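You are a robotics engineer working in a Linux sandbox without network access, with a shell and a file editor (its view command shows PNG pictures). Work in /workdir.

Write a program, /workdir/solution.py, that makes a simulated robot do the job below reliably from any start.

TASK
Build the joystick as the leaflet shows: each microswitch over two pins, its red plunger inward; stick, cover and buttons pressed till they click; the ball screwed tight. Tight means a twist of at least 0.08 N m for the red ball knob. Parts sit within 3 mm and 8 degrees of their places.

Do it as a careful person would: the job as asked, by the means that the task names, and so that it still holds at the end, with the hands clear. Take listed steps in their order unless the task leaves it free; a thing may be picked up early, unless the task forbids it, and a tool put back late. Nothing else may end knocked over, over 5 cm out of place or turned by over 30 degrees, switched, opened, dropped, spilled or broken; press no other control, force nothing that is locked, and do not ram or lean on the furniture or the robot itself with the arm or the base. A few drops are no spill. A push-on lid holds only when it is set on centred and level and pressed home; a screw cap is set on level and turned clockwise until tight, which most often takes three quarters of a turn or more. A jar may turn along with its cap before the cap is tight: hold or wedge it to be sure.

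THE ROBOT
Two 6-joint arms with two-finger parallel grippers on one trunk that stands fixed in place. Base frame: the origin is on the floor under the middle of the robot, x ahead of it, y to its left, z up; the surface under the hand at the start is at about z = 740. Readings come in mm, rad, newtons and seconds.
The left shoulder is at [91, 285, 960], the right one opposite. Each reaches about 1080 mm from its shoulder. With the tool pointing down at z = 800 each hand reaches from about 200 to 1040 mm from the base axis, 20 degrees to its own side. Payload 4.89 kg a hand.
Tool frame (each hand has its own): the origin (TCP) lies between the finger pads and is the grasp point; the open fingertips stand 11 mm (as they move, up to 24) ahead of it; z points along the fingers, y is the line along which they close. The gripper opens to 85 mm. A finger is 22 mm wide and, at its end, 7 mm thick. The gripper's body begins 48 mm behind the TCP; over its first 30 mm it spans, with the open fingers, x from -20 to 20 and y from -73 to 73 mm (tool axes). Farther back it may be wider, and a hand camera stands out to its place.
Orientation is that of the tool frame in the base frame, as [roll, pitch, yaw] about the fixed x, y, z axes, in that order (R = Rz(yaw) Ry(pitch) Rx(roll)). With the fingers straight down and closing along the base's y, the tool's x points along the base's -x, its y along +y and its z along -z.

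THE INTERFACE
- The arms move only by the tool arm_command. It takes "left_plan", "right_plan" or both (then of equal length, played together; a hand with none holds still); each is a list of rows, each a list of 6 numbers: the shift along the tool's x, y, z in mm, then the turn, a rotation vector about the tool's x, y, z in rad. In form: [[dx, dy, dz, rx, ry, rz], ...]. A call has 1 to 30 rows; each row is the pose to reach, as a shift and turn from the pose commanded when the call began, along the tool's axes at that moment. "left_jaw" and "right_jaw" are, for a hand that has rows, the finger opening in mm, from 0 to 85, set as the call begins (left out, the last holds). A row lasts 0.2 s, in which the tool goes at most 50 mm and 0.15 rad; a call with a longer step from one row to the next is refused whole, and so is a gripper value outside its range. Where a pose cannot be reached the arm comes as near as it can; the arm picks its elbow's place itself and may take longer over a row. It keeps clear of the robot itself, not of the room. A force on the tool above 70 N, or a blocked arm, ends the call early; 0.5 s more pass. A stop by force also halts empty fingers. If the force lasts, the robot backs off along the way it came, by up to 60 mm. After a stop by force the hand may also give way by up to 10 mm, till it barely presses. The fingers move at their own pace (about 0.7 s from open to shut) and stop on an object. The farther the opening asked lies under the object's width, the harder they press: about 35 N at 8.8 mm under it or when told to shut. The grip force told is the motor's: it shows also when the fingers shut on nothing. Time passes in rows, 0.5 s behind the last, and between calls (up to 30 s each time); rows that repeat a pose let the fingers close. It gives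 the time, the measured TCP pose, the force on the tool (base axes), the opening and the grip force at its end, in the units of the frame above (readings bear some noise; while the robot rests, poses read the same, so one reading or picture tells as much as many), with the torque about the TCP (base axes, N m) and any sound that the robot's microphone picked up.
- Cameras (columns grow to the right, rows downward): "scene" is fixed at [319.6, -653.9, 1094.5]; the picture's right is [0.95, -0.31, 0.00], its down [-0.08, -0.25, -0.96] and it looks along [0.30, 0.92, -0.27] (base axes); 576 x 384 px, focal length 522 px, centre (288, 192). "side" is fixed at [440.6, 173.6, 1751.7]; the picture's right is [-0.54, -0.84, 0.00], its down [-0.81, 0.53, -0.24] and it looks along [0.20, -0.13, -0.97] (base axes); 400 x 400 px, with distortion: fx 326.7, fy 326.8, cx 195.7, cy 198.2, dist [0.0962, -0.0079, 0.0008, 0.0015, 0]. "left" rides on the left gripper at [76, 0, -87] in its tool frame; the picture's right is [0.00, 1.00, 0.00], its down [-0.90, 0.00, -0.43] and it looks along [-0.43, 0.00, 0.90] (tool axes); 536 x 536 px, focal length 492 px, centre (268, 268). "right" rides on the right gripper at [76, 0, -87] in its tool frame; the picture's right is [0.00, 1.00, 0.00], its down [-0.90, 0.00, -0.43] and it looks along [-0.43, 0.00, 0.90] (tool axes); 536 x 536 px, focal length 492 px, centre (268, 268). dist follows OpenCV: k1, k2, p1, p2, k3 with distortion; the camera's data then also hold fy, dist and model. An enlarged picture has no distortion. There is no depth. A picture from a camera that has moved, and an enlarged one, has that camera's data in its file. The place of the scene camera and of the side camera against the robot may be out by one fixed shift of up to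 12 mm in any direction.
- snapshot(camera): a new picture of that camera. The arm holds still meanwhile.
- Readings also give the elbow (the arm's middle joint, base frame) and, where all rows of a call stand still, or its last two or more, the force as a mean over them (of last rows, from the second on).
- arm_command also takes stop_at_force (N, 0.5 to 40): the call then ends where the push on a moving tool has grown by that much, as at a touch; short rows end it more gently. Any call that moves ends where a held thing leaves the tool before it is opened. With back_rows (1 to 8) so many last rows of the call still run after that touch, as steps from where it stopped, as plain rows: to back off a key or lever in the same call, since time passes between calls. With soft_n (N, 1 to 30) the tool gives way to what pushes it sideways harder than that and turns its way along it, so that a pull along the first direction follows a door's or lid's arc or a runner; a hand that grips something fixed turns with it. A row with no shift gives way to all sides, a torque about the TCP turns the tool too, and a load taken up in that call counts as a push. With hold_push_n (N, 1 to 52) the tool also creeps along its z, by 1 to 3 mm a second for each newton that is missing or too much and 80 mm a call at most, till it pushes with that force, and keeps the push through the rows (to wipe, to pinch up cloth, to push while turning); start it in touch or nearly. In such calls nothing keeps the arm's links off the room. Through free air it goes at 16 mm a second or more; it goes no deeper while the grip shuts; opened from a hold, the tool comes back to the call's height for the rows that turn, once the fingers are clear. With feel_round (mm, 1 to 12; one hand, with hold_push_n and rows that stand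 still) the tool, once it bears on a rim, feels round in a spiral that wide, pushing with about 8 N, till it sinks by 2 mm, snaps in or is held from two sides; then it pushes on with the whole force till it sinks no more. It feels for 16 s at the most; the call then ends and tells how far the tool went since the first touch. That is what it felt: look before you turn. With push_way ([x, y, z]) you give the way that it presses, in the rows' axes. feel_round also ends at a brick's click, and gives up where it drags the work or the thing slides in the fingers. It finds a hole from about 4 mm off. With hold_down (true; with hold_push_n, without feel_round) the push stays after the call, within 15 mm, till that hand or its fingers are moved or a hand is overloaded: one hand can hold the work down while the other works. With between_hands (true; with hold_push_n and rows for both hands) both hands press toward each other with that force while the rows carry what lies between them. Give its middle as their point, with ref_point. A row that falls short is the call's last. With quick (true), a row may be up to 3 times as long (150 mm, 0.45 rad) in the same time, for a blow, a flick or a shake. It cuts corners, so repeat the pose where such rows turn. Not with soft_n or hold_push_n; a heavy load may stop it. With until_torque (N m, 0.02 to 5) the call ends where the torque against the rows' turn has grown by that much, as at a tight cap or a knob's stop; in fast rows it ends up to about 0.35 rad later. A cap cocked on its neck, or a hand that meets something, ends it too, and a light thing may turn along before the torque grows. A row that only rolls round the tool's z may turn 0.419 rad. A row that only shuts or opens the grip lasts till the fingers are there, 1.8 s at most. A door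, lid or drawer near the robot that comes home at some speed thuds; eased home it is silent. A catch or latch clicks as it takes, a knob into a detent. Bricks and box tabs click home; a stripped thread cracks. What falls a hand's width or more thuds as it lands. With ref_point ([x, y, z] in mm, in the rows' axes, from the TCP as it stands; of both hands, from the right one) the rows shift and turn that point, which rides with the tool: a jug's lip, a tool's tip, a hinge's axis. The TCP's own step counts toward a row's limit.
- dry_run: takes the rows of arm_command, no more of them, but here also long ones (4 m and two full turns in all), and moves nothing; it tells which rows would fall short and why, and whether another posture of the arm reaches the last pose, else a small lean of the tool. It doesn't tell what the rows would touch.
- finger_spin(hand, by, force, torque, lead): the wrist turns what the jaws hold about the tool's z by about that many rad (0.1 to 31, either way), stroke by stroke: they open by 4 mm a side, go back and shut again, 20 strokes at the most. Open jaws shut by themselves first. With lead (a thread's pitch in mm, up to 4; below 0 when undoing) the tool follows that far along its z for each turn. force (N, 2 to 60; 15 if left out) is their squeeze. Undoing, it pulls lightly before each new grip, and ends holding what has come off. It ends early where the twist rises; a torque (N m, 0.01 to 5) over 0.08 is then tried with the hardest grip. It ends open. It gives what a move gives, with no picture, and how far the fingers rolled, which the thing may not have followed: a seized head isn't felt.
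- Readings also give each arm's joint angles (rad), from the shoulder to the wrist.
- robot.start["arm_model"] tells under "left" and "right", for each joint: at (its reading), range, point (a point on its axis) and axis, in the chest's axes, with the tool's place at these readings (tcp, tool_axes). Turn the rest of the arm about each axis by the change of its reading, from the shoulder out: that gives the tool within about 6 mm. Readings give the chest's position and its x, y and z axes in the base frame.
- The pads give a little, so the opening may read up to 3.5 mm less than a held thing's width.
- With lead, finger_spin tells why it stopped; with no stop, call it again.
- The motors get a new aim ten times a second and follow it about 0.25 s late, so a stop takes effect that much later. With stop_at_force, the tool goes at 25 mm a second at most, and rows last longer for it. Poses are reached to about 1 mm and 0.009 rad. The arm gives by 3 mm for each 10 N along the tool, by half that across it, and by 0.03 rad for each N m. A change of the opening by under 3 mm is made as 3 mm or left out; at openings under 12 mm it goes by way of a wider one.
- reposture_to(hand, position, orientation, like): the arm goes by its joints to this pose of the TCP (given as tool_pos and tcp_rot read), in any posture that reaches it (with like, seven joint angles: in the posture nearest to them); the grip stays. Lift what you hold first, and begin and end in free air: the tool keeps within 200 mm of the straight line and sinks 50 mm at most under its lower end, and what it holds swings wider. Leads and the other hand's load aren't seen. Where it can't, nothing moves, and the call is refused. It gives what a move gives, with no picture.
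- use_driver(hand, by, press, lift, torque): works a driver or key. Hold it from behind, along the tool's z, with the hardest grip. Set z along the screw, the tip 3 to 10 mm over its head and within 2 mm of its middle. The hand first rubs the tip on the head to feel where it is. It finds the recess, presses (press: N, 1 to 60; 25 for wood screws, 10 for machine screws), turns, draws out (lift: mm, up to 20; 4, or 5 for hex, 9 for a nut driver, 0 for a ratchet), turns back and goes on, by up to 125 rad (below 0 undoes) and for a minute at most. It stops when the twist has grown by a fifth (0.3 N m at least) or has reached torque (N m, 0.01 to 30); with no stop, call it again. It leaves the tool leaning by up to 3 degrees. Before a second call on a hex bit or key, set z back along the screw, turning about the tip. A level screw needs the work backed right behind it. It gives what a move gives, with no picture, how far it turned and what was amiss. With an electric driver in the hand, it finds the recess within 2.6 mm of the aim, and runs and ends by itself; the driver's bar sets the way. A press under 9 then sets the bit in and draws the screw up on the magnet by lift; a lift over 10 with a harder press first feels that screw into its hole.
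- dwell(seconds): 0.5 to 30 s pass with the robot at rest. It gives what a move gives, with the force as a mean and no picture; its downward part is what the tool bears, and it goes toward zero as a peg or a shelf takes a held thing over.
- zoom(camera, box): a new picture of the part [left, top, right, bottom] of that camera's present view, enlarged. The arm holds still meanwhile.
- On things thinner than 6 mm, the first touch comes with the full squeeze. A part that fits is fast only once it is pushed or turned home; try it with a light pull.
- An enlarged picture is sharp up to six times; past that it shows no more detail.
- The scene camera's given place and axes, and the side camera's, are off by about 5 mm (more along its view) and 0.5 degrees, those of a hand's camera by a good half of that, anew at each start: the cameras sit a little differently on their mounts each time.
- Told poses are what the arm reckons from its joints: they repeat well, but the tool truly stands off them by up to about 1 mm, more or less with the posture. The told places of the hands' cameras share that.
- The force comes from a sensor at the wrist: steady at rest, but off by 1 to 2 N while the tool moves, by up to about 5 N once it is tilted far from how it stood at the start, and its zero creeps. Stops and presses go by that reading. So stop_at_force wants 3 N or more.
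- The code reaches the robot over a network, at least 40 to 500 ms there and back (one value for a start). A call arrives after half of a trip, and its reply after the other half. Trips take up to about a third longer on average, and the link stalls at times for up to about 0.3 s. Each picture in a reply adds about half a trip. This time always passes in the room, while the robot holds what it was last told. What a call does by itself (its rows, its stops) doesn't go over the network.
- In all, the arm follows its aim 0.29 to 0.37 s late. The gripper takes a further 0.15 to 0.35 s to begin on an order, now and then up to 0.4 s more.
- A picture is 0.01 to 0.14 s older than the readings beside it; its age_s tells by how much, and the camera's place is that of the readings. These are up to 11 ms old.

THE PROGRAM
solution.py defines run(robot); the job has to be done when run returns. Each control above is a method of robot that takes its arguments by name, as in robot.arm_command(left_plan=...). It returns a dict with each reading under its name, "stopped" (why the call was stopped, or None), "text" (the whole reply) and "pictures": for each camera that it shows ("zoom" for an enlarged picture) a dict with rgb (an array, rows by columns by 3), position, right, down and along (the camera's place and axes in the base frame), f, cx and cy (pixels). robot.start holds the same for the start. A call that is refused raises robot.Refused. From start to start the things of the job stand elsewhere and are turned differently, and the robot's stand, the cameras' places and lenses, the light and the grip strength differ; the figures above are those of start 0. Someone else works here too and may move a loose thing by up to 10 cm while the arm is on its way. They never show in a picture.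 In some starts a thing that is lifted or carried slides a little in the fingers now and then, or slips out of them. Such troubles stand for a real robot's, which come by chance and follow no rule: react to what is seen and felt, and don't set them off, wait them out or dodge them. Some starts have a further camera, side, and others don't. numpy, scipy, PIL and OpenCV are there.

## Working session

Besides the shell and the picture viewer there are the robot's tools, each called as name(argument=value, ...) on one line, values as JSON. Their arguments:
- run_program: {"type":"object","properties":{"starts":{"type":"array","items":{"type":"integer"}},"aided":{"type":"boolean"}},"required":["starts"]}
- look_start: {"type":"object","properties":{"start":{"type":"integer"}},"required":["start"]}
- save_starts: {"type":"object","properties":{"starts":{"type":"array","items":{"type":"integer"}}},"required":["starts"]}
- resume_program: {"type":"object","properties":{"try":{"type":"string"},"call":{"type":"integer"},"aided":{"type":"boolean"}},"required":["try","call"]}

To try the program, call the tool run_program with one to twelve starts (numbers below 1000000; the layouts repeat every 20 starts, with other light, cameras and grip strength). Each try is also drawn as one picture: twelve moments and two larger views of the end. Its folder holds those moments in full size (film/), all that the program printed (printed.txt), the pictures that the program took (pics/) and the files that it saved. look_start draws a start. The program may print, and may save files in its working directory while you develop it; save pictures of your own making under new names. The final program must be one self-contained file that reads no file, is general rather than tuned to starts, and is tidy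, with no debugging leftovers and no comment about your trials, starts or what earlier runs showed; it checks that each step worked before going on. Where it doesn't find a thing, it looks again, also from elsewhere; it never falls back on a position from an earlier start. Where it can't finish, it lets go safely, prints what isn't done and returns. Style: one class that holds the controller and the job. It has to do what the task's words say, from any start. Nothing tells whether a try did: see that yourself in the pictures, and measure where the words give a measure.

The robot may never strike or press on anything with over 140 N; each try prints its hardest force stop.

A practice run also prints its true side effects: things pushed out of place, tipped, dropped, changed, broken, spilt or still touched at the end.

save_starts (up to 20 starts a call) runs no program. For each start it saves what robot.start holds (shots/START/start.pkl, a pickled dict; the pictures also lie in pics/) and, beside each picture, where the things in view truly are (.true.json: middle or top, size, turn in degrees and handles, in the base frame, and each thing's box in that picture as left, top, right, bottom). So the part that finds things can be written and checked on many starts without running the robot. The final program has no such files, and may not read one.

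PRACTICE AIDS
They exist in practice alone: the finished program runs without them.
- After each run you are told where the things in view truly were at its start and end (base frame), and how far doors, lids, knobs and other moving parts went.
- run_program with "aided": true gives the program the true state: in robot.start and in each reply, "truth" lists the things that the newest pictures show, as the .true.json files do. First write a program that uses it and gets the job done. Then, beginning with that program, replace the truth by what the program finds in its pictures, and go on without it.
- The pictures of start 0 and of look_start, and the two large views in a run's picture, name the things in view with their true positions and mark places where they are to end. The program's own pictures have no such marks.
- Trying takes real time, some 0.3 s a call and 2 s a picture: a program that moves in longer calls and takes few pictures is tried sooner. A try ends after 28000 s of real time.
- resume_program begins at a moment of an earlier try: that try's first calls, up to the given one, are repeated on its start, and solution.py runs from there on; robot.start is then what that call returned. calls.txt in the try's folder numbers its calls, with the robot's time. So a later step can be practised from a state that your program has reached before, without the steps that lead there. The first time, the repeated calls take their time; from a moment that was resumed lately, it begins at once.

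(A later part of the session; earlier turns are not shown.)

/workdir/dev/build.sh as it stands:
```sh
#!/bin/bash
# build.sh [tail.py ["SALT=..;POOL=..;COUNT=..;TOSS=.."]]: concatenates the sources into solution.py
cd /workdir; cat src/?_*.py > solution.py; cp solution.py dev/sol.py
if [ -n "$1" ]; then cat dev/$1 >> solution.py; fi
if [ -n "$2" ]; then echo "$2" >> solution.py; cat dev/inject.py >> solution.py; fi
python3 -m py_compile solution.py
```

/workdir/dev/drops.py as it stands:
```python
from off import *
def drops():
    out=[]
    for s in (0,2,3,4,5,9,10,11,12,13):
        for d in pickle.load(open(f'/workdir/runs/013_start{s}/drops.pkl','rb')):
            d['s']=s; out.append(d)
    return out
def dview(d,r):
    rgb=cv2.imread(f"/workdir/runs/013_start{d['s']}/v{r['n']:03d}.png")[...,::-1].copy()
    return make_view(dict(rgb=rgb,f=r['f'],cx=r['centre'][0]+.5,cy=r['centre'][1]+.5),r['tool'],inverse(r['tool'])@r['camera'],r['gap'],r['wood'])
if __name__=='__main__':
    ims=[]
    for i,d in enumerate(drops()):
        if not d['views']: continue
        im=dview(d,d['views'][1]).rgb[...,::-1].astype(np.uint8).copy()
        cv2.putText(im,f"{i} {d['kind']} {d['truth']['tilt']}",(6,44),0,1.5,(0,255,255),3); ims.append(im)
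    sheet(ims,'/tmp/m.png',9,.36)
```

```bash
cd /workdir; sed -n 300,700p src/e_class.py
```

```text
                    tried.append(frame(*place))
                    if not self.examine(kind, place):
                        self.searched.append(tried[-1])

    # ------------------------------------------------------------ picking up, putting down

    def upset(self, what):
        """The error for a mishap at the hand, after which parts may lie anyhow."""
        self.upset_at = np.r_[self.tool()[:2, 3], TABLE + 20]
        return RuntimeError(what)

    def forget(self, thing):
        self.loose = [other for other in self.loose if other is not thing]

    def choose_seat(self, hand, kind, grip):
        """The free seat that suits the wrist best for a part held this way: (cost, seat)."""
        options = []
        for free in self.free_seats(kind):
            for seat in like_seats(kind, free):
                options.append((wrist_cost(hand, self.base @ seat @ grip), seat))
        return min(options, key=lambda option: option[0])

    def plan_pick(self, thing):
        """The hand and grip for an upright part that leave most room and need least turning."""
        spec, points = KIT[thing.kind], self.obstacles(but=thing)
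        plans = []
        for grip in spec.grips:
            tool = thing.pose @ grip
            room = clearance(hand_boxes(spec.width + 12), tool, points)
            for hand in SIDE:
                cost = (2 * max(0, 12 - room) + HOPELESS * (room < 2.5) + reach_cost(hand, tool)
                        + self.choose_seat(hand, thing.kind, grip)[0] + 2 * (hand != self.hand))
                plans.append(SimpleNamespace(thing=thing, hand=hand, grip=grip, room=room, cost=cost))
        return min(plans, key=lambda plan: plan.cost)

    def surroundings(self, thing):
        """Points on all that is near a part, and where the leaflet may lean beyond the kit."""
        points = self.obstacles(but=thing)
        points = points[np.linalg.norm(points - thing.pose[:3, 3], axis=1) < 220]
        across, up = patch(400, 260, 20, thing.pose[1, 3], 130).T
        foot = max(self.far_end, carry(thing.pose, SHAPES[thing.kind].skin)[:, 0].max() + 10)
        return np.r_[points, np.c_[foot + 0.35 * up, across, TABLE + up]]

    def plan_shift(self, thing):
        """The hand and grip with which a part that lies anyhow is best moved, if there are any."""
        points, skin = self.surroundings(thing), SHAPES[thing.kind].skin
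        best, least = None, HOPELESS
        for cost, width, grip in rank_grips(thing, self.known(but=thing)):
            if cost > least:
                break
            if clearance(hand_boxes(width + 1), grip, skin) < 0:
                continue
            tool = thing.pose @ grip
            for spare in (12, 6):
                room = clearance(hand_boxes(width + spare), tool, points)
                for hand in SIDE:
                    total = (cost + 2 * max(0, 4 - room) + HOPELESS * (room < 0.7) - spare / 4
                             + 0.4 * reach_cost(hand, tool) + 3 + 2 * (hand != self.hand))
                    if total < least:
                        least = total
                        best = SimpleNamespace(hand=hand, grip=grip, width=width, spare=spare)
        return best

    def grasp(self, thing, grip, width):
        """Goes from just before a part onto it, and shuts the fingers."""
        goal, opening = thing.pose @ grip, self.gap()
        way = (self.aim[self.hand] - goal)[2, 3] / goal[2, 2]
        self.line_up(goal @ frame(z=way), 0.7)
        start = self.aim[self.hand]
        self.move(start @ frame(z=-way), 3.0, stop_at_force=6.0)
        if (inverse(self.tool()) @ goal)[2, 3] < 2.5:
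            self.set_jaw(width - 10)
            if abs(self.gap() - width) < 1 + 0.06 * width:
                in_hand = inverse(self.tool()) @ thing.pose
                in_hand[1, 3] = inverse(grip)[1, 3]
                self.held = SimpleNamespace(kind=thing.kind, pose=in_hand, width=self.gap())
                return
            self.set_jaw(opening)
        self.move(start, 10)
        raise self.upset(f"the fingers missed the {thing.kind}")

    def pick(self, plan):
        """Finds an upright part again from above and from close by, and takes it."""
        thing, grip, kind = plan.thing, plan.grip, plan.thing.kind
        spec, model = KIT[kind], SHAPES[kind]
        self.forget(thing)
        self.use(plan.hand)
        self.travel(at_height(thing.pose @ grip, TRAVEL), jaw=max(50, spec.width + 12))
        seen = best_things(spot_things(self.look(), [kind], thing.pose[:2, 3], 12), {kind: 1}, 0.4)
        if not seen:
            raise RuntimeError(f"the {kind} is not where it was")
        thing.pose = min(like_seats(kind, at_height(seen[0].pose, TABLE)),
                         key=lambda same: abs(heading(inverse(thing.pose) @ same)))

        above = raised(thing.pose @ grip, model.height - spec.tip + 8)
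        self.move(at_height(above, TRAVEL), jaw=spec.width + 12)
        self.move(above, 25, rest=2)
        view = self.look(carry(thing.pose, [0, 0, model.height / 2]), 2.2 * model.radius + 30)
        pose, support = fit_standing(view, kind, thing.pose, 0.8, 0.02)
        if support < 0.6:
            raise RuntimeError(f"the {kind} is not where it was")
        thing.pose = at_height(pose, TABLE)
        self.grasp(thing, grip, spec.width)

    def check_hold(self):
        held = self.held
        if self.gap() < held.width - 5:
            self.held = None
            raise self.upset(f"the {held.kind} slipped out")

    def carry_to(self, goal):
        """Carries the held part over goal, no higher than hand and load need to clear all."""
        points = self.obstacles()
        bodies = [box_corners(box) for box in hand_boxes(self.gap())]
        bodies.append(carry(self.held.pose, SHAPES[self.held.kind].hull))
        height = TABLE
        for pose in path(self.hand, at_height(self.tool(), 0), at_height(goal, 0), 10):
            for body in (carry(pose, body) for body in bodies):
                middle = (body.min(0) + body.max(0))[:2] / 2
                radius = np.linalg.norm(body[:, :2] - middle, axis=1).max() + 30
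                under = points[np.linalg.norm(points[:, :2] - middle, axis=1) < radius]
                height = max(height, under[:, 2].max(initial=TABLE) + 10 - body[:, 2].min())
        self.rise(height, step=20)
        self.check_hold()
        arrived = self.move(at_height(goal, self.aim[self.hand][2, 3]), rest=2)
        self.check_hold()
        if not arrived:
            raise self.upset("the arm was stopped on its way")

    def measure_hold(self, view):
        """Brings the held part's place in the hand up to date. Returns whether it was seen."""
        model, pose = SHAPES[self.held.kind], view.tool @ self.held.pose
        pads = view.tool @ frame(z=fingertip(view.gap) - 4)
        twist = 0.03 if model.period else 0
        fits = []
        for spread in ([1, 0.4, 1, 0.006, 0.02, twist], [3, 0.4, 3, 0.006, 0.12, 2 * twist]):
            fits.append(fit_edges(view, [(model, pose)], pads, spread, held=True))
            if fits[-1][1] > 0.8:
                break
        motion, support = best_fit(fits)
        if support > 0.5:
            self.held.pose = inverse(view.tool) @ motion @ pose
        return support > 0.5 and abs(view.gap - self.held.width) < 0.8 + 0.03 * view.gap

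    def let_go(self, spare=8):
        """Opens the fingers a little and draws them off the part."""
        held, self.held = self.held, None
        self.set_jaw(held.width + spare)
        back = max(0, depth_in_hand(held.kind, held.pose, held.width)) + 10
        self.move(self.aim[self.hand] @ frame(z=-back), 6)

    def free_place(self, pitch, height):
        """A pose at which the tool, so pitched, sets its load on a free place among the kit."""
        hand, model, points = self.hand, SHAPES[self.held.kind], self.obstacles()
        places = patch(700, 900, 12, 600, 0)
        inside = [cv2.pointPolygonTest(self.ground, place.tolist(), False) > 0 for place in places]
        places = places[inside]
        space = KDTree(points[:, :2]).query(places)[0] - model.radius
        spots = np.c_[places, np.full(len(places), TABLE + 1)]
        space[overlap(spots[:, None], self.known()) > 0] = -100
        # The tool leans to its own side, where the arm keeps clear of itself and the leaflet.
        turn = SIDE[hand] * np.copysign(np.pi / 2, pitch)
        options = []
        for index in np.argsort(-space)[:300]:
            goal = frame(*places[index])
            for _ in range(2):
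                goal = frame(yaw=mid_yaw(hand, goal) + turn) @ FINGERS_DOWN @ frame(pitch=pitch)
                load = (goal @ self.held.pose @ model.middle)[:2, 3]
                goal = frame(*(places[index] - load), TABLE + height) @ goal
            room = clearance(hand_boxes(self.gap() + 8), goal, points)
            way = apart(frame(*places[index]), self.tool() @ self.held.pose @ model.middle)
            merit = (min(space[index], 70) + 5 * min(room, 15) - 0.1 * way - 40 * (way < 50)
                     - 0.3 * max(0, goal[0, 3] + 160 - self.far_end) - 3 * reach_cost(hand, goal))
            options.append((merit, goal))
        return max(options, key=lambda option: option[0])[1]

    def put_down(self):
        """Sets the held part on the table, as nearly upright as the hand can turn it."""
        held = self.held
        _, pitch, height = plan_release(held.kind, held.pose[None], held.width)
        goal = self.free_place(pitch[0], height[0])
        self.carry_to(goal)
        if self.lower(goal[2, 3] + 6, 4.0) < 1.5:
            self.lower(goal[2, 3] - 4, 1.0, 3.0)
        self.upset_at = (self.tool() @ held.pose @ SHAPES[held.kind].middle)[:3, 3]
        self.let_go()

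    def lift_out(self, thing):
        """Sets a part that lies anyhow on a free place. Returns whether there was room to."""
        plan = self.plan_shift(thing)
        if plan is None:
            return False
        self.forget(thing)
        self.use(plan.hand)
        goal = thing.pose @ plan.grip
        back = max(10, depth_in_hand(thing.kind, inverse(plan.grip), plan.width)) + 15
        high = max(back, (goal[2, 3] - TRAVEL) / goal[2, 2])
        self.travel(goal @ frame(z=-high), jaw=plan.width + plan.spare)
        self.move(goal @ frame(z=-back), 20, rest=2)
        self.grasp(thing, plan.grip, plan.width)
        self.put_down()
        return True

    def push_out(self, thing):
        """Pushes a part into the open with the shut fingers. Returns whether there was room to."""
        model, points = SHAPES[thing.kind], self.surroundings(thing)
        skin, middle = carry(thing.pose, model.skin), (thing.pose @ model.middle)[:3, 3]
        hand, best, least = "left" if middle[1] > 0 else "right", None, HOPELESS
        for yaw in heading(thing.pose) + ROUND:
            way = frame(yaw=yaw)[:3, 1]
            steps = np.outer(np.linspace(0, PUSH, 8), way)
            if overlap(skin + steps[:, None], self.known(but=thing)).max() > 2:
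                continue
            behind = middle + way * (((skin - middle) @ way).min() - 18)
            space = KDTree(points).query(skin + steps[-1])[0].mean()
            for flip in HALVES:
                start = frame(*behind[:2], TABLE + 2.5 + fingertip(0), yaw + flip) @ FINGERS_DOWN
                room = min(clearance(hand_boxes(0), frame(*step) @ start, points) for step in steps)
                cost = reach_cost(hand, start) - min(room, 8) - space / 3
                if cost < least and room >= 1.5:
                    best, least = (start, steps[-1]), cost
        if best is None or skin[:, 2].min() > TABLE + 3:
            return False
        start, push = best
        self.forget(thing)
        self.use(hand)
        self.travel(at_height(start, TRAVEL), jaw=0)
        self.move(raised(start, 35), 20, rest=2)
        self.line_up(start, 0.7)
        self.upset_at = middle
        if self.lower(start[2, 3], 3.0) < 2:
            self.move(frame(*push) @ self.aim[hand], 5, stop_at_force=6.0)
            self.upset_at = middle + 0.85 * (self.tool() - start)[:3, 3]
            self.move(frame(*push * -0.1) @ self.aim[hand])
        return True

    def shift(self, thing):
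        """Gets a part that lies anyhow into the open; or else a neighbour that hems it in."""
        near = [t for t in self.loose if t.kind in KIT and apart(t.pose, thing.pose) < 110]
        for other in sorted(near, key=lambda t: apart(t.pose, thing.pose)):
            if self.lift_out(other) or self.push_out(other):
                if not self.examine(other.kind, self.upset_at):
                    raise RuntimeError(f"the {other.kind} is not where it was put")
                return
        raise RuntimeError(f"there is no room to grip the {thing.kind}")

    def fetch(self, kind):
        """Takes a loose part of this kind, after making room round it if there is none."""
        for _ in range(4):
            self.tidy()
            plans = [self.plan_pick(thing) for thing in self.loose if thing.kind == kind]
            if not plans:
                raise RuntimeError(f"no {kind} is to be seen")
            plan = min(plans, key=lambda plan: plan.cost)
            if plan.room >= 2.5:
                return self.pick(plan)
            self.shift(plan.thing)
        raise RuntimeError(f"there is no room to grip the {kind}")

    def tidy(self):
        """Stands every loose part upright on the table."""
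        for _ in range(8):
            strays = [thing for thing in self.loose if thing.kind in KIT and not stands(thing)]
            if not strays:
                self.upset_at, self.searched = None, []
                return
            self.shift(max(strays, key=lambda thing: thing.pose[2, 3]))
        raise RuntimeError("a part does not stay upright")

    # ------------------------------------------------------------ building in

    def hover(self, seat):
        """Carries the held part over its seat, and measures both it and the base there."""
        kind, model = self.held.kind, SHAPES[self.held.kind]
        goal = self.base @ seat @ inverse(self.held.pose)
        if kind == "cover":
            goal = goal @ frame(-65)
        self.carry_to(goal)
        close = view = self.look()
        if kind not in ("cover", "plate"):
            middle = carry(view.tool @ self.held.pose, [0, 0, model.height / 2])
            close = self.look(middle, 2 * model.radius + 0.5 * model.height + 20)
        if not self.measure_hold(close):
            raise RuntimeError(f"the {kind} does not sit well in the fingers")
        if not self.locate_base(view, others=[(model, view.tool @ self.held.pose)]):
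            raise RuntimeError("the base is not where it was")

    def insert(self, seat):
        """Lowers the held part onto its seat. Returns how far above the seat it stopped."""
        goal = self.base @ seat @ inverse(self.held.pose)
        self.line_up(goal, 1.0)
        self.lower(goal[2, 3] + KIT[self.held.kind].lead_in + 2, 4.0)
        self.line_up(goal, 0.45)
        self.check_hold()
        return self.lower(goal[2, 3] - 1, 1.5) - 1

    def press_home(self):
        """Pushes the held part down, harder each time, until it clicks."""
        for force in (20, 27, 34):
            if not self.fastened:
                self.follow({self.hand: [self.aim[self.hand]] * 10}, hold_push_n=force)
                self.aim[self.hand] = raised(self.tool(), -0.45 * self.force()[2])
        self.move(at_height(self.aim[self.hand], self.tool()[2, 3]), 3)
        return self.fastened

    def screw_tight(self):
        """Spins the ball down its thread, then tightens it and measures the twist."""
        hand = self.hand
        for _ in range(6):
            self.call("finger_spin", hand=hand, by=25.0, force=25, torque=0.06, lead=1.0)
            self.aim[hand] = self.tool()
            if not self.reading["stopped"]:
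                continue
            self.set_jaw(0)
            start, rest = self.aim[hand], self.reading[hand + "_ft_torque"][2]
            self.follow({hand: [start @ frame(yaw=0.02 * row) for row in range(1, 31)]},
                        until_torque=TIGHT)
            twist = self.reading[hand + "_ft_torque"][2] - rest
            if twist > 0.6 * TIGHT:
                return True
        return False

    def check_seated(self, kind, seat):
        """Looks whether a part that was let go sits in its place."""
        model = SHAPES[kind]
        self.rise(TRAVEL + 25 * (kind == "ball"), rest=2, jaw=60)
        view = self.look()
        self.built.append((kind, seat))
        seen = self.locate_base(view)
        self.built.pop()
        pose = self.base @ seat
        spread = [0.7, 0.7, 1.0, 0.01, 0.01, 0.02 if model.period else 0]
        motion, support = fit_edges(view, [(model, pose)], pose, spread, self.assembly())
        found = motion @ pose
        if not seen or support < 0.5 or apart(found, pose) > 2.5 or abs(found - pose)[2, 3] > 4:
            raise self.upset(f"the {kind} does not sit in its place")
        self.built.append((kind, seat))

    def build_in(self, kind):
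        spec = KIT[kind]
        self.fetch(kind)
        _, seat = self.choose_seat(self.hand, kind, inverse(self.held.pose))
        self.fastened = False
        for _ in range(3):
            self.hover(seat)
            short = self.insert(seat)
            if spec.clicks:
                home = -3 < short < spec.lead_in and self.press_home()
            else:
                home = short < (spec.lead_in - 3 if kind == "ball" else 1.5)
            if home:
                break
        else:
            raise RuntimeError(f"the {kind} does not go in")
        if kind == "ball":
            self.fastened = self.screw_tight()
        self.let_go(3 if kind == "switch" else 8)
        if kind == "ball" and not self.fastened:
            raise self.upset("the ball does not come tight")
        self.check_seated(kind, seat)

    # ------------------------------------------------------------ the job

    def to_do(self):
        """The parts that are still to be built in, in the leaflet's order."""
        return [kind for kind in KIT for _ in self.free_seats(kind)]

    def take_stock(self, mishaps):
        """Frees the hand and finds everything anew."""
        if self.held:
            self.put_down()
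        views, sightings = self.survey(wary=self.upset_at is not None or mishaps > 1)
        if mishaps:
            self.find_strays(views, sightings)

    def build(self):
        """Works step by step, and gives up when one step keeps going wrong."""
        uncalibrated, mishaps = list(SIDE), 0
        while self.to_do() and mishaps < 7:
            try:
                if mishaps or self.base is None:
                    self.take_stock(mishaps)
                if uncalibrated:
                    self.calibrate(uncalibrated[0])
                    del uncalibrated[0]
                elif self.to_do():
                    self.build_in(self.to_do()[0])
                mishaps = 0
            except (RuntimeError, self.robot.Refused) as mishap:
                print(f"Mishap: {mishap}.")
                mishaps += 1
        with suppress(RuntimeError, self.robot.Refused):
            if self.held:
                self.put_down()
        self.rise(TRAVEL + 80)
        if self.to_do():
            print("Not built in:", ", ".join(self.to_do()))


def run(robot):
    JoystickBuilder(robot).build()
```

```bash
cd /workdir; dev/build.sh; cd dev; export OMP_NUM_THREADS=1; (time timeout 500 python3 mock.py 0 1 2>&1 | uniq | tail -20); cat tail.py | head -120
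```

```text
0 11 219 2.4
   take switch right lean 0 w 16.0 tilt 0 -> tilt 0 lean 0 drop 0 [ 564. -282.] head -90
1 11 234 3.9


# ======== DEV
import time as _time, pickle as _pickle, traceback as _tb
_LOG = open("log.txt", "w"); _N = [0]; _T0 = _time.time(); _REC = []; _SEEN = set(); _STRAY = []
np.set_printoptions(suppress=True, precision=2, linewidth=200)
_SURVEYS = []
def _vrec(v): return dict(n=v.n, tool=v.tool, camera=v.camera, f=v.f, centre=v.centre, gap=v.gap, wood=v.wood)
def log(*a):
    print(*a, file=_LOG); _LOG.flush()
def _short(P):
    s = to_steps(P); return f"[{s[0]:.2f} {s[1]:.2f} {s[2]:.2f} | {s[3]:.3f} {s[4]:.3f} {s[5]:.3f}]"
def _name(m): return next(k for k, v in SHAPES.items() if v is m)
_fit = fit_edges
_QUIET = [False]
def fit_edges(view, parts, pivot, spread, others=(), held=False, plain=False):
    M, s = _fit(view, parts, pivot, spread, others, held, plain)
    if not _QUIET[0] and not plain:
        log("   fit", view.n, _name(parts[0][0]), len(parts), "held" if held else "", _short(inverse(pivot) @ M @ pivot), f"sup {s:.2f}")
        _REC.append(dict(n=view.n, tool=view.tool, camera=view.camera, f=view.f, centre=view.centre, gap=view.gap, wood=view.wood,
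                         parts=[(_name(m), p) for m, p in parts], pivot=pivot, spread=spread, others=[(_name(m), p) for m, p in others], held=held, M=M, sup=s))
    return M, s
_ls = least_squares
def least_squares(*a, **k):
    r = _ls(*a, **k); log("   calib", np.round(r.x, 4).tolist(), "max", np.abs(r.fun).max().round(2)); return r
class Dev(JoystickBuilder):
    pics = 0
    def call(self, control, **a):
        _N[0] += 1
        if _N[0] > 1300 or self.reading["time_s"] > 4500 or _time.time() - _T0 > 4200: raise SystemExit("budget")
        r = super().call(control, **a)
        if control in ("snapshot", "zoom"):
            p = next(iter(r["pictures"].values())); cv2.imwrite(f"v{_N[0]:03d}.png", p["rgb"][..., ::-1])
            for t in r.get("truth") or []:
                key = (t["name"], tuple(t["centre"]), t.get("tilt"))
                if (t.get("tilt") or 0) > 3 and "leaflet" not in t["name"] and key not in _SEEN: _SEEN.add(key); log("   TILT", t["name"], t["centre"], t["tilt"])
            return r
        h = self.hand; R = self.reading
        opts = {k: v for k, v in a.items() if not k.endswith("_plan")}
        extra = [l for l in r["text"].split("\n") if not l.startswith(("left", "right", "chest", "time")) and l != R["stopped"]]
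        e = (self.tool(h) - self.aim[h])[:3, 3]
        log(_N[0], f"t{R['time_s']:.0f}", h[0], control[:3], len(a.get(h + "_plan", [])), opts or "", "pos", R[h + "_tool_pos"], f"y{np.degrees(heading(self.tool(h))):.0f}", f"tilt{180 - np.degrees(lean(self.tool(h))):.0f}", "err", e.round(1).tolist(),
            "F", R[h + "_wrist_force"], "Tz", R[h + "_ft_torque"][2], "gap", R[h + "_finger_gap"], (R["stopped"] or "").replace("the force on the tool changed by as much as was asked; the commanded pose now lies on the row's line, as far along as the tool got", "TOUCH"), extra or "")
        return r
    def look(self, *a, **k):
        v = super().look(*a, **k); v.n = _N[0]; return v
    def survey(self, *a, **k):
        _QUIET[0] = True
        try: views, seen = super().survey(*a, **k)
        finally: _QUIET[0] = False
        log("SURVEY base", self.base[:2, 3], round(np.degrees(heading(self.base))), [(t.kind, t.pose[:2, 3].round().tolist(), round(float(t.quality), 2)) for t in self.loose], "views", len(views), "missing", dict(self.missing(self.loose)))
        _SURVEYS.append(dict(views=[_vrec(v) for v in views], known=[(_name(m), p) for m, p in self.known()], missing=list(self.missing(self.loose)), far_end=self.far_end, upset_at=self.upset_at)); _pickle.dump(_SURVEYS, open("surveys.pkl", "wb"))
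        return views, seen
    def plan_shift(self, thing):
        p = super().plan_shift(thing)
        log("PLAN", thing.kind, f"lean {np.degrees(lean(thing.pose)):.0f}", p and (p.hand, p.width, p.spare, f"tilt {180 - np.degrees(lean(thing.pose @ p.grip)):.0f}"))
        return p
    def push_out(self, thing):
        r = super().push_out(thing); log("PLAN push", thing.kind, r, self.upset_at); return r
    def let_go(self, *a):
        if not a: log("RELEASE", self.held.kind, f"lean {np.degrees(lean(self.tool() @ self.held.pose)):.0f} tool {180 - np.degrees(lean(self.tool())):.0f}", self.tool()[:3, 3].round())
        return super().let_go(*a)
_fs = identify
def identify(views, kind, place, known, seats):
    _QUIET[0] = True; t0 = _time.time()
    try: P, s = _fs(views, kind, place, known, seats)
    finally: _QUIET[0] = False
    log("STRAY", views[0].n, kind, np.round(place), f"{_time.time() - t0:.0f}s", "->", carry(P, [0, 0, SHAPES[kind].height / 2]).round(1), f"lean {np.degrees(lean(P)):.0f} sup {s:.2f}")
    _STRAY.append(dict(views=[dict(n=v.n, tool=v.tool, camera=v.camera, f=v.f, centre=v.centre, gap=v.gap, wood=v.wood) for v in views], kind=kind, place=place, seats=seats, known=[(_name(m), p) for m, p in known], P=P, sup=s))
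    _pickle.dump(_STRAY, open("strays.pkl", "wb"))
    return P, s
def _wrap(name):
    f = getattr(JoystickBuilder, name)
    def g(self, *a, **k):
        log("--", name, [x for x in a if isinstance(x, (str, int, float))], f"wall {_time.time() - _T0:.0f}")
        r = f(self, *a, **k)
        if isinstance(r, (bool, float, np.floating, np.bool_)): log("   ->", name, round(float(r), 2))
        return r
    setattr(Dev, name, g)
_print = print
def print(*a, **k):
    if k: return _print(*a, **k)
    log("!!", *a); _print(_N[0], *a)
for _n in ("fetch", "insert", "put_down", "screw_tight", "calibrate", "check_seated", "shift"):
    if hasattr(JoystickBuilder, _n): _wrap(_n)
_CLASS = [Dev]
def run(robot):
    b = _CLASS[0](robot)
    try: b.build()
    except BaseException:
        log(_tb.format_exc()); print(_tb.format_exc()[-400:])
    _pickle.dump(_REC, open("fits.pkl", "wb")); _pickle.dump(_STRAY, open("strays.pkl", "wb"))
    print("built", len(b.built), "calls", _N[0], "t", b.reading["time_s"], "wall", round(_time.time() - _T0), "MB", __import__("resource").getrusage(0).ru_maxrss // 1024)
real	0m7.211s
user	0m6.715s
sys	0m0.405s
```

```bash
cd /workdir/dev; cat st.py t2.py inject.py ev.sh; cat ev.py | head -60
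```

```text
"""st.py RUN START n [n..] : replays fit_stray calls (env FIT=1 refits, TH thorough) and draws them"""
from off import *
import sys,os
def strays(run,s): return pickle.load(open(f'/workdir/runs/{run}_start{s}/strays.pkl','rb'))
def vload(run,s,r):
    pic=dict(rgb=cv2.imread(f'/workdir/runs/{run}_start{s}/v{r["n"]:03d}.png')[...,::-1].copy(),f=r['f'],cx=r['centre'][0]+.5,cy=r['centre'][1]+.5)
    return make_view(pic,r['tool'],inverse(r['tool'])@r['camera'],r['gap'],r['wood'])
def case(run,s,n):
    d=[d for d in strays(run,s) if d['views'][0]['n']==n][-1]
    return d,[vload(run,s,r) for r in d['views']],[(SHAPES[k],p) for k,p in d['known']]
def pictures(V,kind,P,K,ev=True):
    m=SHAPES[kind]; out=[]
    for v in V:
        im=draw(v,[(m,P)],others=K); mask=silhouette(536,[project(v,carry(P,so.corners)) for so in m.solids])
        cv2.drawContours(im,cv2.findContours(mask,0,1)[0],-1,(255,0,255),1); out.append(im)
    if ev:
        for v in V: out.append(cv2.cvtColor(((evidence(v,kind,K)+.5)*255).clip(0,255).astype(np.uint8),cv2.COLOR_GRAY2BGR))
    return out
if __name__=='__main__':
    run,s=sys.argv[1:3]; ims=[]
    for n in sys.argv[3:]:
        d,V,K=case(run,s,int(n)); P,sup=d['P'],d['sup']
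        if os.environ.get('FIT'): P,sup=identify(V,d['kind'],d['place'],K,d.get('seats',[K[0][1]@s for s in KIT[d['kind']].seats]))
        print(n,d['kind'],d['place'].round(),carry(P,[0,0,SHAPES[d['kind']].height/2]).round(1),round(np.degrees(lean(P))),round(sup,2))
        ims+=pictures(V,d['kind'],P,K,not os.environ.get('NOEV'))
    sheet(ims,'/tmp/m.png',3 if len(ims)<10 else 6,0.7 if len(ims)<10 else 0.5)
from drops import *
import sys
from multiprocessing import Pool
import os
D=drops()
def known_of(i):
    d=D[i]; K=[(SHAPES['base'],d['base'])]+[(SHAPES[k],d['base']@s) for k,s in d['built']]+[(SHAPES[k],p) for k,p in d['loose']]
    return K+[(SHAPES[D[j]['kind']],RES[j]) for j in range(i) if D[j]['s']==d['s'] and j in RES]
try: RES=pickle.load(open('/tmp/res.pkl','rb'))
except: RES={}
def one(i):
    d=D[i]; V=[dview(d,r) for r in d['views']]; t0=time.time(); K=known_of(i)
    place=(V[1].tool@frame(-40))[:2,3]
    P,s=identify(V,d['kind'],np.r_[place,750],K,[]); m=SHAPES[d['kind']]
    sk=carry(P,m.skin); c=carry(P,[0,0,m.height/2])
    v=V[1]; im=draw(v,[(m,P)],others=K); mask=silhouette(536,[project(v,carry(P,so.corners)) for so in m.solids])
    cv2.drawContours(im,cv2.findContours(mask,0,1)[0],-1,(255,0,255),2)
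    return i,P,f"{i} {d['kind'][:4]} {np.degrees(lean(P)):.0f}/{d['truth']['tilt']} d{np.linalg.norm(c-d['truth']['centre']):.0f} s{s*100:.0f} {time.time()-t0:.0f}s",im
if __name__=='__main__':
    sel=[i for i,d in enumerate(D) if d['views'] and (len(sys.argv)<2 or d['kind'] in sys.argv or str(i) in sys.argv)]
    R=Pool(2).map(one,sel)
    for i,P,t,im in R: print(t); RES[i]=P; cv2.putText(im,str(i),(6,44),0,1.5,(0,255,255),3)
    pickle.dump(RES,open('/tmp/res.pkl','wb')); n=len(R); c=min(n,5 if n<16 else 9)
    sheet([r[3] for r in R],'/tmp/m.png',c,min(1,3.2/c))

class Inject(Dev):
    """Lets parts fall on purpose, to exercise the recovery."""
    def __init__(self, robot):
        super().__init__(robot)
        self.rng = np.random.default_rng(int(abs(robot.start["left_tool_pos"][0] * 10 + robot.start["right_tool_pos"][1] * 10)) + SALT)
        self.todo = set(self.rng.choice(POOL, COUNT, replace=False).tolist()); self.arm = False
    def hover(self, seat):
        n = len(self.built)
        if n not in self.todo: return super().hover(seat)
        self.todo.remove(n); w = self.held.width; kind = self.held.kind
        if kind not in ("plate", "cover") and self.rng.random() < TOSS:
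            pitch = self.rng.uniform(1.0, 1.25); goal = self.free_place(pitch, 50.0); self.carry_to(goal)
            self.lower(TABLE + self.rng.uniform(35, 60), 4.0); self.set_jaw(w + 14); log("INJECT toss", kind)
            self.move(self.aim[self.hand] @ frame(z=-40)); self.set_jaw(w - 10); self.check_hold()
        self.arm = True
        return super().hover(seat)
    def move(self, goal, step=40.0, rest=0, **options):
        if not (self.arm and rest == 2 and self.held): return super().move(goal, step, rest, **options)
        self.arm = False; w = self.held.width
        poses = path(self.hand, self.aim[self.hand], goal, step); k = int(self.rng.integers(len(poses))) if self.rng.random() < 0.6 else len(poses) - 1
        if k > 2: self.follow({self.hand: poses[:k - 2]})
        self.follow({self.hand: poses[max(0, k - 2):k + 1]}, jaw=w + 8); log("INJECT slip", self.held.kind, k, len(poses))
        self.set_jaw(w - 10)
        return False
_CLASS[0] = Inject
#!/bin/bash
# ev.sh run [starts]: the events of a run
r=$1; shift; S=${@:-$(ls -d /workdir/runs/${r}_start* | sed 's/.*start//')}
for s in $S; do echo "== $s"; grep -E "^(INJECT|STRAY|PLAN|RELEASE|!!|   TILT|SURVEY|Traceback|[A-Za-z]*Error|SystemExit)" /workdir/runs/${r}_start$s/log.txt | sed -E 's/SURVEY.*views/SURVEY/; s/Mishap: //; s/  +/ /g; s/\. / /g; s/\.\]/]/g' | tr -d "'" | cut -c1-130 | head -${N:-60}; done
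from t2 import *
ims=[]
for i in map(int,sys.argv[1:]):
    d=D[i]
    for r in d['views'][:3:2]:
        v=dview(d,r); e=evidence(v,d['kind'],known_of(i)); m=SHAPES[d['kind']]
        im=(v.rgb[...,::-1]*.7).astype(np.uint8).copy(); im[...,1]=np.clip(im[...,1]+250*np.maximum(e,0),0,255); im[...,0]=np.where(e==0,220,im[...,0])
        mask=silhouette(536,[project(v,carry(RES[i],so.corners)) for so in m.solids])
        cv2.drawContours(im,cv2.findContours(mask,0,1)[0],-1,(255,0,255),2); cv2.putText(im,str(i),(6,44),0,1.5,(0,255,255),3); ims.append(im)
sheet(ims,'/tmp/m.png',6,.45)
```

run_program(starts=[31,32,33,34,35,36])

```text
start 31: the program ran to its end; ended at 608 s after 268 calls; force stops 0; side effects: none; picture: runs/017_start31/film.png
truly, at the start (base frame, mm): joystick base middle [703.0, -22.0, 761.0], turned -75.0 degrees; microswitch middle [655.0, -146.0, 745.0], turned 86.0 degrees; microswitch middle [564.0, -86.0, 745.0], turned -123.0 degrees; microswitch middle [818.0, -199.0, 745.0], turned -11.0 degrees; microswitch middle [519.0, -229.0, 745.0], turned -135.0 degrees; yellow gate plate middle [593.0, 100.0, 744.0], turned 2.0 degrees; white dust washer middle [625.0, -202.0, 746.0], turned -95.0 degrees; steel stick middle [568.0, -168.0, 778.0], turned -136.0 degrees; joystick cover middle [634.0, 245.0, 764.0], turned -59.0 degrees; red fire button middle [848.0, 96.0, 755.0], turned 74.0 degrees; red fire button middle [771.0, 233.0, 755.0], turned 91.0 degrees; red ball knob middle [766.0, 176.0, 758.0], turned 139.0 degrees; black memory pack middle [675.0, -395.0, 753.0], turned -4.0 degrees; white mailer left inner wall middle [645.0, -491.0, 741.0], turned to 0.0 degrees (shut 90.0, open 0.0); white mailer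 left wall top middle [645.0, -520.0, 741.0], turned to 0.0 degrees (shut 90.0, open 0.0); white mailer left outer wall middle [645.0, -550.0, 741.0], turned to -0.0 degrees (shut 90.0, open 0.0)
truly, at the end (base frame, mm): joystick base middle [703.0, -23.0, 761.0], turned -75.0 degrees; microswitch middle [722.0, -27.0, 766.0], turned 105.0 degrees; microswitch middle [679.0, -19.0, 766.0], turned -75.0 degrees; microswitch middle [697.0, -45.0, 766.0], turned 16.0 degrees; microswitch middle [705.0, -1.0, 766.0], turned -165.0 degrees; yellow gate plate middle [701.0, -23.0, 775.0], turned -75.0 degrees; white dust washer middle [701.0, -23.0, 806.0], turned -56.0 degrees; steel stick middle [701.0, -23.0, 791.0], turned -169.0 degrees; joystick cover middle [701.0, -23.0, 776.0], turned -75.0 degrees; red fire button middle [725.0, 33.0, 785.0], turned 74.0 degrees; red fire button middle [750.0, -60.0, 785.0], turned 31.0 degrees; red ball knob middle [701.0, -23.0, 837.0], turned 109.0 degrees; pink stick holder middle [713.0, -164.0, 747.0], turned -90.0 degrees; white mailer left front ear middle [564.0, -555.0, 741.0], turned to -0.0 degrees (shut 90.0, open 0.0); joystick leaflet middle [1002.0, 9.0, 873.0], turned -93.0 degrees; white mailer left inner wall middle [645.0, -491.0, 741.0], turned to 0.0 degrees (shut 90.0, open 0.0)
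truly, parts that move: white mailer left inner wall turns from 90 (shut) to 0 (open) degrees: 0 at the start, 0 to 0 on the way, 0 at the end; white mailer left wall top turns from 90 (shut) to 0 (open) degrees: 0 at the start, 0 to 0 on the way, 0 at the end; white mailer left outer wall turns from 90 (shut) to 0 (open) degrees: -0 at the start, -0 to -0 on the way, -0 at the end; white mailer left front ear turns from 90 (shut) to 0 (open) degrees: -0 at the start, -0 to -0 on the way, -0 at the end
Mishap: the washer is not where it was.

start 32: the program ran to its end; ended at 627 s after 253 calls; force stops 0; side effects: none; picture: runs/017_start32/film.png
truly, at the start (base frame, mm): joystick base middle [581.0, 96.0, 761.0], turned -12.0 degrees; microswitch middle [594.0, -21.0, 745.0], turned 151.0 degrees; microswitch middle [473.0, -48.0, 745.0], turned 54.0 degrees; microswitch middle [727.0, -235.0, 745.0], turned -79.0 degrees; microswitch middle [526.0, -70.0, 745.0], turned 124.0 degrees; yellow gate plate middle [753.0, 24.0, 744.0], turned 87.0 degrees; white dust washer middle [662.0, -133.0, 746.0], turned -109.0 degrees; steel stick middle [601.0, -78.0, 778.0], turned -4.0 degrees; joystick cover middle [622.0, 273.0, 764.0], turned -88.0 degrees; red fire button middle [763.0, 160.0, 755.0], turned -147.0 degrees; red fire button middle [776.0, 330.0, 755.0], turned -53.0 degrees; red ball knob middle [576.0, -134.0, 758.0], turned -45.0 degrees; black memory pack middle [625.0, -295.0, 753.0], turned -4.0 degrees; white mailer left inner wall middle [595.0, -391.0, 741.0], turned to 0.0 degrees (shut 90.0, open 0.0); white mailer left wall top middle [595.0, -420.0, 741.0], turned to 0.0 degrees (shut 90.0, open 0.0); white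 mailer left outer wall middle [595.0, -450.0, 741.0], turned to -0.0 degrees (shut 90.0, open 0.0)
truly, at the end (base frame, mm): joystick base middle [580.0, 95.0, 761.0], turned -12.0 degrees; microswitch middle [562.0, 107.0, 766.0], turned -103.0 degrees; microswitch middle [597.0, 80.0, 766.0], turned 76.0 degrees; microswitch middle [566.0, 76.0, 766.0], turned -13.0 degrees; microswitch middle [593.0, 110.0, 766.0], turned 166.0 degrees; yellow gate plate middle [579.0, 93.0, 775.0], turned 168.0 degrees; white dust washer middle [580.0, 93.0, 806.0], turned -91.0 degrees; steel stick middle [579.0, 93.0, 791.0], turned -16.0 degrees; joystick cover middle [579.0, 93.0, 776.0], turned -12.0 degrees; red fire button middle [541.0, 141.0, 785.0], turned -144.0 degrees; red fire button middle [634.0, 120.0, 785.0], turned -65.0 degrees; red ball knob middle [579.0, 93.0, 837.0], turned -31.0 degrees; pink stick holder middle [663.0, -64.0, 747.0], turned -90.0 degrees; brass thumb nut middle [600.0, 663.0, 746.0], turned 90.0 degrees; joystick leaflet middle [921.0, 22.0, 873.0], turned -86.0 degrees; brass thumb nut middle [662.0, 663.0, 746.0], turned 90.0 degrees
truly, parts that move: white mailer left inner wall turns from 90 (shut) to 0 (open) degrees: 0 at the start, 0 to 0 on the way, 0 at the end; white mailer left wall top turns from 90 (shut) to 0 (open) degrees: 0 at the start, 0 to 0 on the way, 0 at the end; white mailer left outer wall turns from 90 (shut) to 0 (open) degrees: -0 at the start, -0 to -0 on the way, -0 at the end; white mailer left front ear turns from 90 (shut) to 0 (open) degrees: -0 at the start, -0 to -0 on the way, -0 at the end; white mailer front wall turns from 90 (shut) to 0 (open) degrees: 0 at the start, 0 to 0 on the way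, 0 at the end; white mailer left back ear turns from 90 (shut) to 0 (open) degrees: 0 at the start, 0 to 0 on the way, 0 at the end

start 33: the program ran to its end; ended at 592 s after 251 calls; force stops 0; side effects: none; picture: runs/017_start33/film.png
truly, at the start (base frame, mm): joystick base middle [491.0, -124.0, 761.0], turned 98.0 degrees; microswitch middle [751.0, -173.0, 745.0], turned -117.0 degrees; microswitch middle [605.0, -278.0, 745.0], turned -46.0 degrees; microswitch middle [632.0, -55.0, 745.0], turned 164.0 degrees; microswitch middle [548.0, -272.0, 745.0], turned -179.0 degrees; yellow gate plate middle [727.0, -69.0, 744.0], turned -74.0 degrees; white dust washer middle [742.0, -239.0, 746.0], turned 80.0 degrees; steel stick middle [440.0, -298.0, 778.0], turned 129.0 degrees; joystick cover middle [489.0, 113.0, 764.0], turned 107.0 degrees; red fire button middle [678.0, 107.0, 755.0], turned 83.0 degrees; red fire button middle [741.0, 85.0, 755.0], turned 163.0 degrees; red ball knob middle [501.0, -323.0, 758.0], turned 71.0 degrees; black memory pack middle [575.0, -445.0, 753.0], turned -4.0 degrees; white mailer left inner wall middle [545.0, -541.0, 741.0], turned to 0.0 degrees (shut 90.0, open 0.0); white mailer left wall top middle [545.0, -570.0, 741.0], turned to 0.0 degrees (shut 90.0, open 0.0); white mailer left outer wall middle [545.0, -600.0, 741.0], turned to -0.0 degrees (shut 90.0, open 0.0)
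truly, at the end (base frame, mm): joystick base middle [490.0, -124.0, 761.0], turned 98.0 degrees; microswitch middle [513.0, -131.0, 766.0], turned 98.0 degrees; microswitch middle [485.0, -145.0, 766.0], turned 9.0 degrees; microswitch middle [471.0, -117.0, 766.0], turned -82.0 degrees; microswitch middle [498.0, -104.0, 766.0], turned -173.0 degrees; yellow gate plate middle [492.0, -124.0, 775.0], turned 98.0 degrees; white dust washer middle [492.0, -125.0, 806.0], turned 101.0 degrees; steel stick middle [492.0, -124.0, 791.0], turned -176.0 degrees; joystick cover middle [492.0, -124.0, 776.0], turned 98.0 degrees; red fire button middle [448.0, -82.0, 785.0], turned 60.0 degrees; red fire button middle [461.0, -177.0, 785.0], turned 126.0 degrees; red ball knob middle [492.0, -124.0, 837.0], turned 90.0 degrees; pink stick holder middle [613.0, -214.0, 747.0], turned -90.0 degrees; black memory pack middle [575.0, -445.0, 753.0], turned -4.0 degrees; joystick leaflet middle [897.0, -103.0, 873.0], turned -88.0 degrees
truly, parts that move: white mailer left inner wall turns from 90 (shut) to 0 (open) degrees: 0 at the start, 0 to 0 on the way, 0 at the end; white mailer left wall top turns from 90 (shut) to 0 (open) degrees: 0 at the start, 0 to 0 on the way, 0 at the end; white mailer left outer wall turns from 90 (shut) to 0 (open) degrees: -0 at the start, -0 to -0 on the way, -0 at the end; white mailer left front ear turns from 90 (shut) to 0 (open) degrees: -0 at the start, -0 to -0 on the way, -0 at the end

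start 34: the program ran to its end; ended at 701 s after 271 calls; force stops 0; side effects: none; picture: runs/017_start34/film.png
truly, at the start (base frame, mm): joystick base middle [583.0, -86.0, 761.0], turned -88.0 degrees; microswitch middle [700.0, -378.0, 745.0], turned 117.0 degrees; microswitch middle [441.0, -51.0, 745.0], turned 170.0 degrees; microswitch middle [705.0, -274.0, 745.0], turned 70.0 degrees; microswitch middle [589.0, -324.0, 745.0], turned 139.0 degrees; yellow gate plate middle [508.0, -231.0, 744.0], turned 43.0 degrees; white dust washer middle [425.0, -116.0, 746.0], turned 54.0 degrees; steel stick middle [685.0, -113.0, 778.0], turned -64.0 degrees; joystick cover middle [559.0, 108.0, 764.0], turned -119.0 degrees; red fire button middle [762.0, -85.0, 755.0], turned -91.0 degrees; red fire button middle [739.0, 24.0, 755.0], turned 9.0 degrees; red ball knob middle [767.0, -219.0, 758.0], turned -144.0 degrees; black memory pack middle [575.0, -445.0, 753.0], turned -4.0 degrees; pink stick holder middle [613.0, -214.0, 747.0], turned -90.0 degrees; white mailer left inner wall middle [545.0, -541.0, 741.0], turned to 0.0 degrees (shut 90.0, open 0.0); white mailer left wall top middle [545.0, -570.0, 741.0], turned to 0.0 degrees (shut 90.0, open 0.0)
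truly, at the end (base frame, mm): joystick base middle [583.0, -85.0, 761.0], turned -89.0 degrees; microswitch middle [601.0, -95.0, 766.0], turned 91.0 degrees; microswitch middle [590.0, -65.0, 766.0], turned 180.0 degrees; microswitch middle [572.0, -105.0, 766.0], turned 2.0 degrees; microswitch middle [561.0, -76.0, 766.0], turned -89.0 degrees; yellow gate plate middle [582.0, -85.0, 775.0], turned 91.0 degrees; white dust washer middle [581.0, -85.0, 806.0], turned 53.0 degrees; steel stick middle [581.0, -85.0, 791.0], turned -93.0 degrees; joystick cover middle [581.0, -85.0, 776.0], turned -89.0 degrees; red fire button middle [620.0, -133.0, 785.0], turned -91.0 degrees; red fire button middle [619.0, -37.0, 785.0], turned -6.0 degrees; red ball knob middle [581.0, -85.0, 837.0], turned -133.0 degrees; pink stick holder middle [613.0, -214.0, 747.0], turned -90.0 degrees; brass thumb nut middle [550.0, 513.0, 746.0], turned 90.0 degrees; brass thumb nut middle [612.0, 513.0, 746.0], turned 90.0 degrees; holding bar middle [640.0, 578.0, 758.0], turned -90.0 degrees
truly, parts that move: white mailer left inner wall turns from 90 (shut) to 0 (open) degrees: 0 at the start, 0 to 0 on the way, 0 at the end; white mailer left wall top turns from 90 (shut) to 0 (open) degrees: 0 at the start, 0 to 0 on the way, 0 at the end; white mailer left back ear turns from 90 (shut) to 0 (open) degrees: 0 at the start, 0 to 0 on the way, 0 at the end
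Mishap: the switch is not where it was.

start 35: the program ran to its end; ended at 805 s after 321 calls; force stops 0; side effects: none; picture: runs/017_start35/film.png
truly, at the start (base frame, mm): joystick base middle [650.0, -46.0, 761.0], turned -89.0 degrees; microswitch middle [653.0, -301.0, 745.0], turned 178.0 degrees; microswitch middle [555.0, -161.0, 745.0], turned -57.0 degrees; microswitch middle [490.0, 83.0, 745.0], turned -98.0 degrees; microswitch middle [544.0, 36.0, 745.0], turned 111.0 degrees; yellow gate plate middle [776.0, -32.0, 744.0], turned -90.0 degrees; white dust washer middle [530.0, -301.0, 746.0], turned -10.0 degrees; steel stick middle [717.0, 67.0, 778.0], turned -46.0 degrees; joystick cover middle [573.0, 236.0, 764.0], turned 99.0 degrees; red fire button middle [566.0, 92.0, 755.0], turned 128.0 degrees; red fire button middle [657.0, 77.0, 755.0], turned 128.0 degrees; red ball knob middle [771.0, -147.0, 758.0], turned -35.0 degrees; black memory pack middle [625.0, -395.0, 753.0], turned -4.0 degrees; pink stick holder middle [663.0, -164.0, 747.0], turned -90.0 degrees; white mailer left inner wall middle [595.0, -491.0, 741.0], turned to 0.0 degrees (shut 90.0, open 0.0); white mailer left wall top middle [595.0, -520.0, 741.0], turned to 0.0 degrees (shut 90.0, open 0.0)
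truly, at the end (base frame, mm): joystick base middle [650.0, -48.0, 761.0], turned -89.0 degrees; microswitch middle [657.0, -28.0, 766.0], turned -180.0 degrees; microswitch middle [639.0, -68.0, 766.0], turned 0.0 degrees; microswitch middle [628.0, -39.0, 766.0], turned -89.0 degrees; microswitch middle [668.0, -58.0, 766.0], turned 91.0 degrees; yellow gate plate middle [648.0, -49.0, 775.0], turned -89.0 degrees; white dust washer middle [648.0, -48.0, 806.0], turned 5.0 degrees; steel stick middle [648.0, -48.0, 791.0], turned -3.0 degrees; joystick cover middle [648.0, -48.0, 776.0], turned -89.0 degrees; red fire button middle [685.0, 1.0, 785.0], turned 114.0 degrees; red fire button middle [687.0, -95.0, 785.0], turned 115.0 degrees; red ball knob middle [648.0, -48.0, 837.0], turned -27.0 degrees; pink stick holder middle [663.0, -164.0, 747.0], turned -90.0 degrees; brass thumb nut middle [600.0, 563.0, 746.0], turned 90.0 degrees; joystick leaflet middle [938.0, 43.0, 873.0], turned -83.0 degrees; brass thumb nut middle [662.0, 563.0, 746.0], turned 90.0 degrees
truly, parts that move: white mailer left inner wall turns from 90 (shut) to 0 (open) degrees: 0 at the start, 0 to 0 on the way, 0 at the end; white mailer left wall top turns from 90 (shut) to 0 (open) degrees: 0 at the start, 0 to 0 on the way, 0 at the end; white mailer left front ear turns from 90 (shut) to 0 (open) degrees: -0 at the start, -0 to -0 on the way, -0 at the end; white mailer left outer wall turns from 90 (shut) to 0 (open) degrees: -0 at the start, -0 to -0 on the way, -0 at the end
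Mishap: the stick slipped out.

start 36: the program ran to its end; ended at 850 s after 366 calls; force stops 0; side effects: none; picture: runs/017_start36/film.png
truly, at the start (base frame, mm): joystick base middle [725.0, -2.0, 761.0], turned -177.0 degrees; microswitch middle [830.0, 95.0, 745.0], turned -171.0 degrees; microswitch middle [595.0, -297.0, 745.0], turned -15.0 degrees; microswitch middle [722.0, -192.0, 745.0], turned -43.0 degrees; microswitch middle [828.0, -264.0, 745.0], turned 5.0 degrees; yellow gate plate middle [554.0, 14.0, 744.0], turned -97.0 degrees; white dust washer middle [678.0, -257.0, 746.0], turned 18.0 degrees; steel stick middle [566.0, -99.0, 778.0], turned 169.0 degrees; joystick cover middle [595.0, 223.0, 764.0], turned -10.0 degrees; red fire button middle [826.0, 261.0, 755.0], turned 54.0 degrees; red fire button middle [719.0, 123.0, 755.0], turned 2.0 degrees; red ball knob middle [653.0, -151.0, 758.0], turned -112.0 degrees; black memory pack middle [675.0, -345.0, 753.0], turned -4.0 degrees; pink stick holder middle [713.0, -114.0, 747.0], turned -90.0 degrees; white mailer left inner wall middle [645.0, -441.0, 741.0], turned to 0.0 degrees (shut 90.0, open 0.0); white mailer left wall top middle [645.0, -470.0, 741.0], turned to 0.0 degrees (shut 90.0, open 0.0)
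truly, at the end (base frame, mm): joystick base middle [725.0, -2.0, 761.0], turned -177.0 degrees; microswitch middle [734.0, 20.0, 766.0], turned -177.0 degrees; microswitch middle [717.0, -20.0, 766.0], turned 3.0 degrees; microswitch middle [746.0, -9.0, 766.0], turned 93.0 degrees; microswitch middle [705.0, 8.0, 766.0], turned -87.0 degrees; yellow gate plate middle [725.0, 0.0, 775.0], turned -177.0 degrees; white dust washer middle [726.0, 0.0, 806.0], turned 41.0 degrees; steel stick middle [725.0, 0.0, 791.0], turned -1.0 degrees; joystick cover middle [725.0, 0.0, 776.0], turned -177.0 degrees; red fire button middle [775.0, -35.0, 785.0], turned 28.0 degrees; red fire button middle [680.0, -41.0, 785.0], turned -10.0 degrees; red ball knob middle [725.0, 0.0, 837.0], turned -112.0 degrees; pink stick holder middle [713.0, -114.0, 747.0], turned -90.0 degrees; joystick leaflet middle [993.0, 28.0, 873.0], turned -88.0 degrees; brass thumb nut middle [650.0, 613.0, 746.0], turned 90.0 degrees; brass thumb nut middle [712.0, 613.0, 746.0], turned 90.0 degrees
truly, parts that move: white mailer left inner wall turns from 90 (shut) to 0 (open) degrees: 0 at the start, 0 to 0 on the way, 0 at the end; white mailer left wall top turns from 90 (shut) to 0 (open) degrees: 0 at the start, 0 to 0 on the way, 0 at the end; white mailer left front ear turns from 90 (shut) to 0 (open) degrees: -0 at the start, -0 to -0 on the way, -0 at the end; white mailer left outer wall turns from 90 (shut) to 0 (open) degrees: -0 at the start, -0 to -0 on the way, -0 at the end; white mailer left lid wing turns from 90 (shut) to 0 (open) degrees: 0 at the start, 0 to 0 on the way, 0 at the end; white mailer left back ear turns from 90 (shut) to 0 (open) degrees: 0 at the start, 0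 to 0 on the way, 0 at the end
Mishap: the stick slipped out.
Mishap: the cover is not where it was.
```

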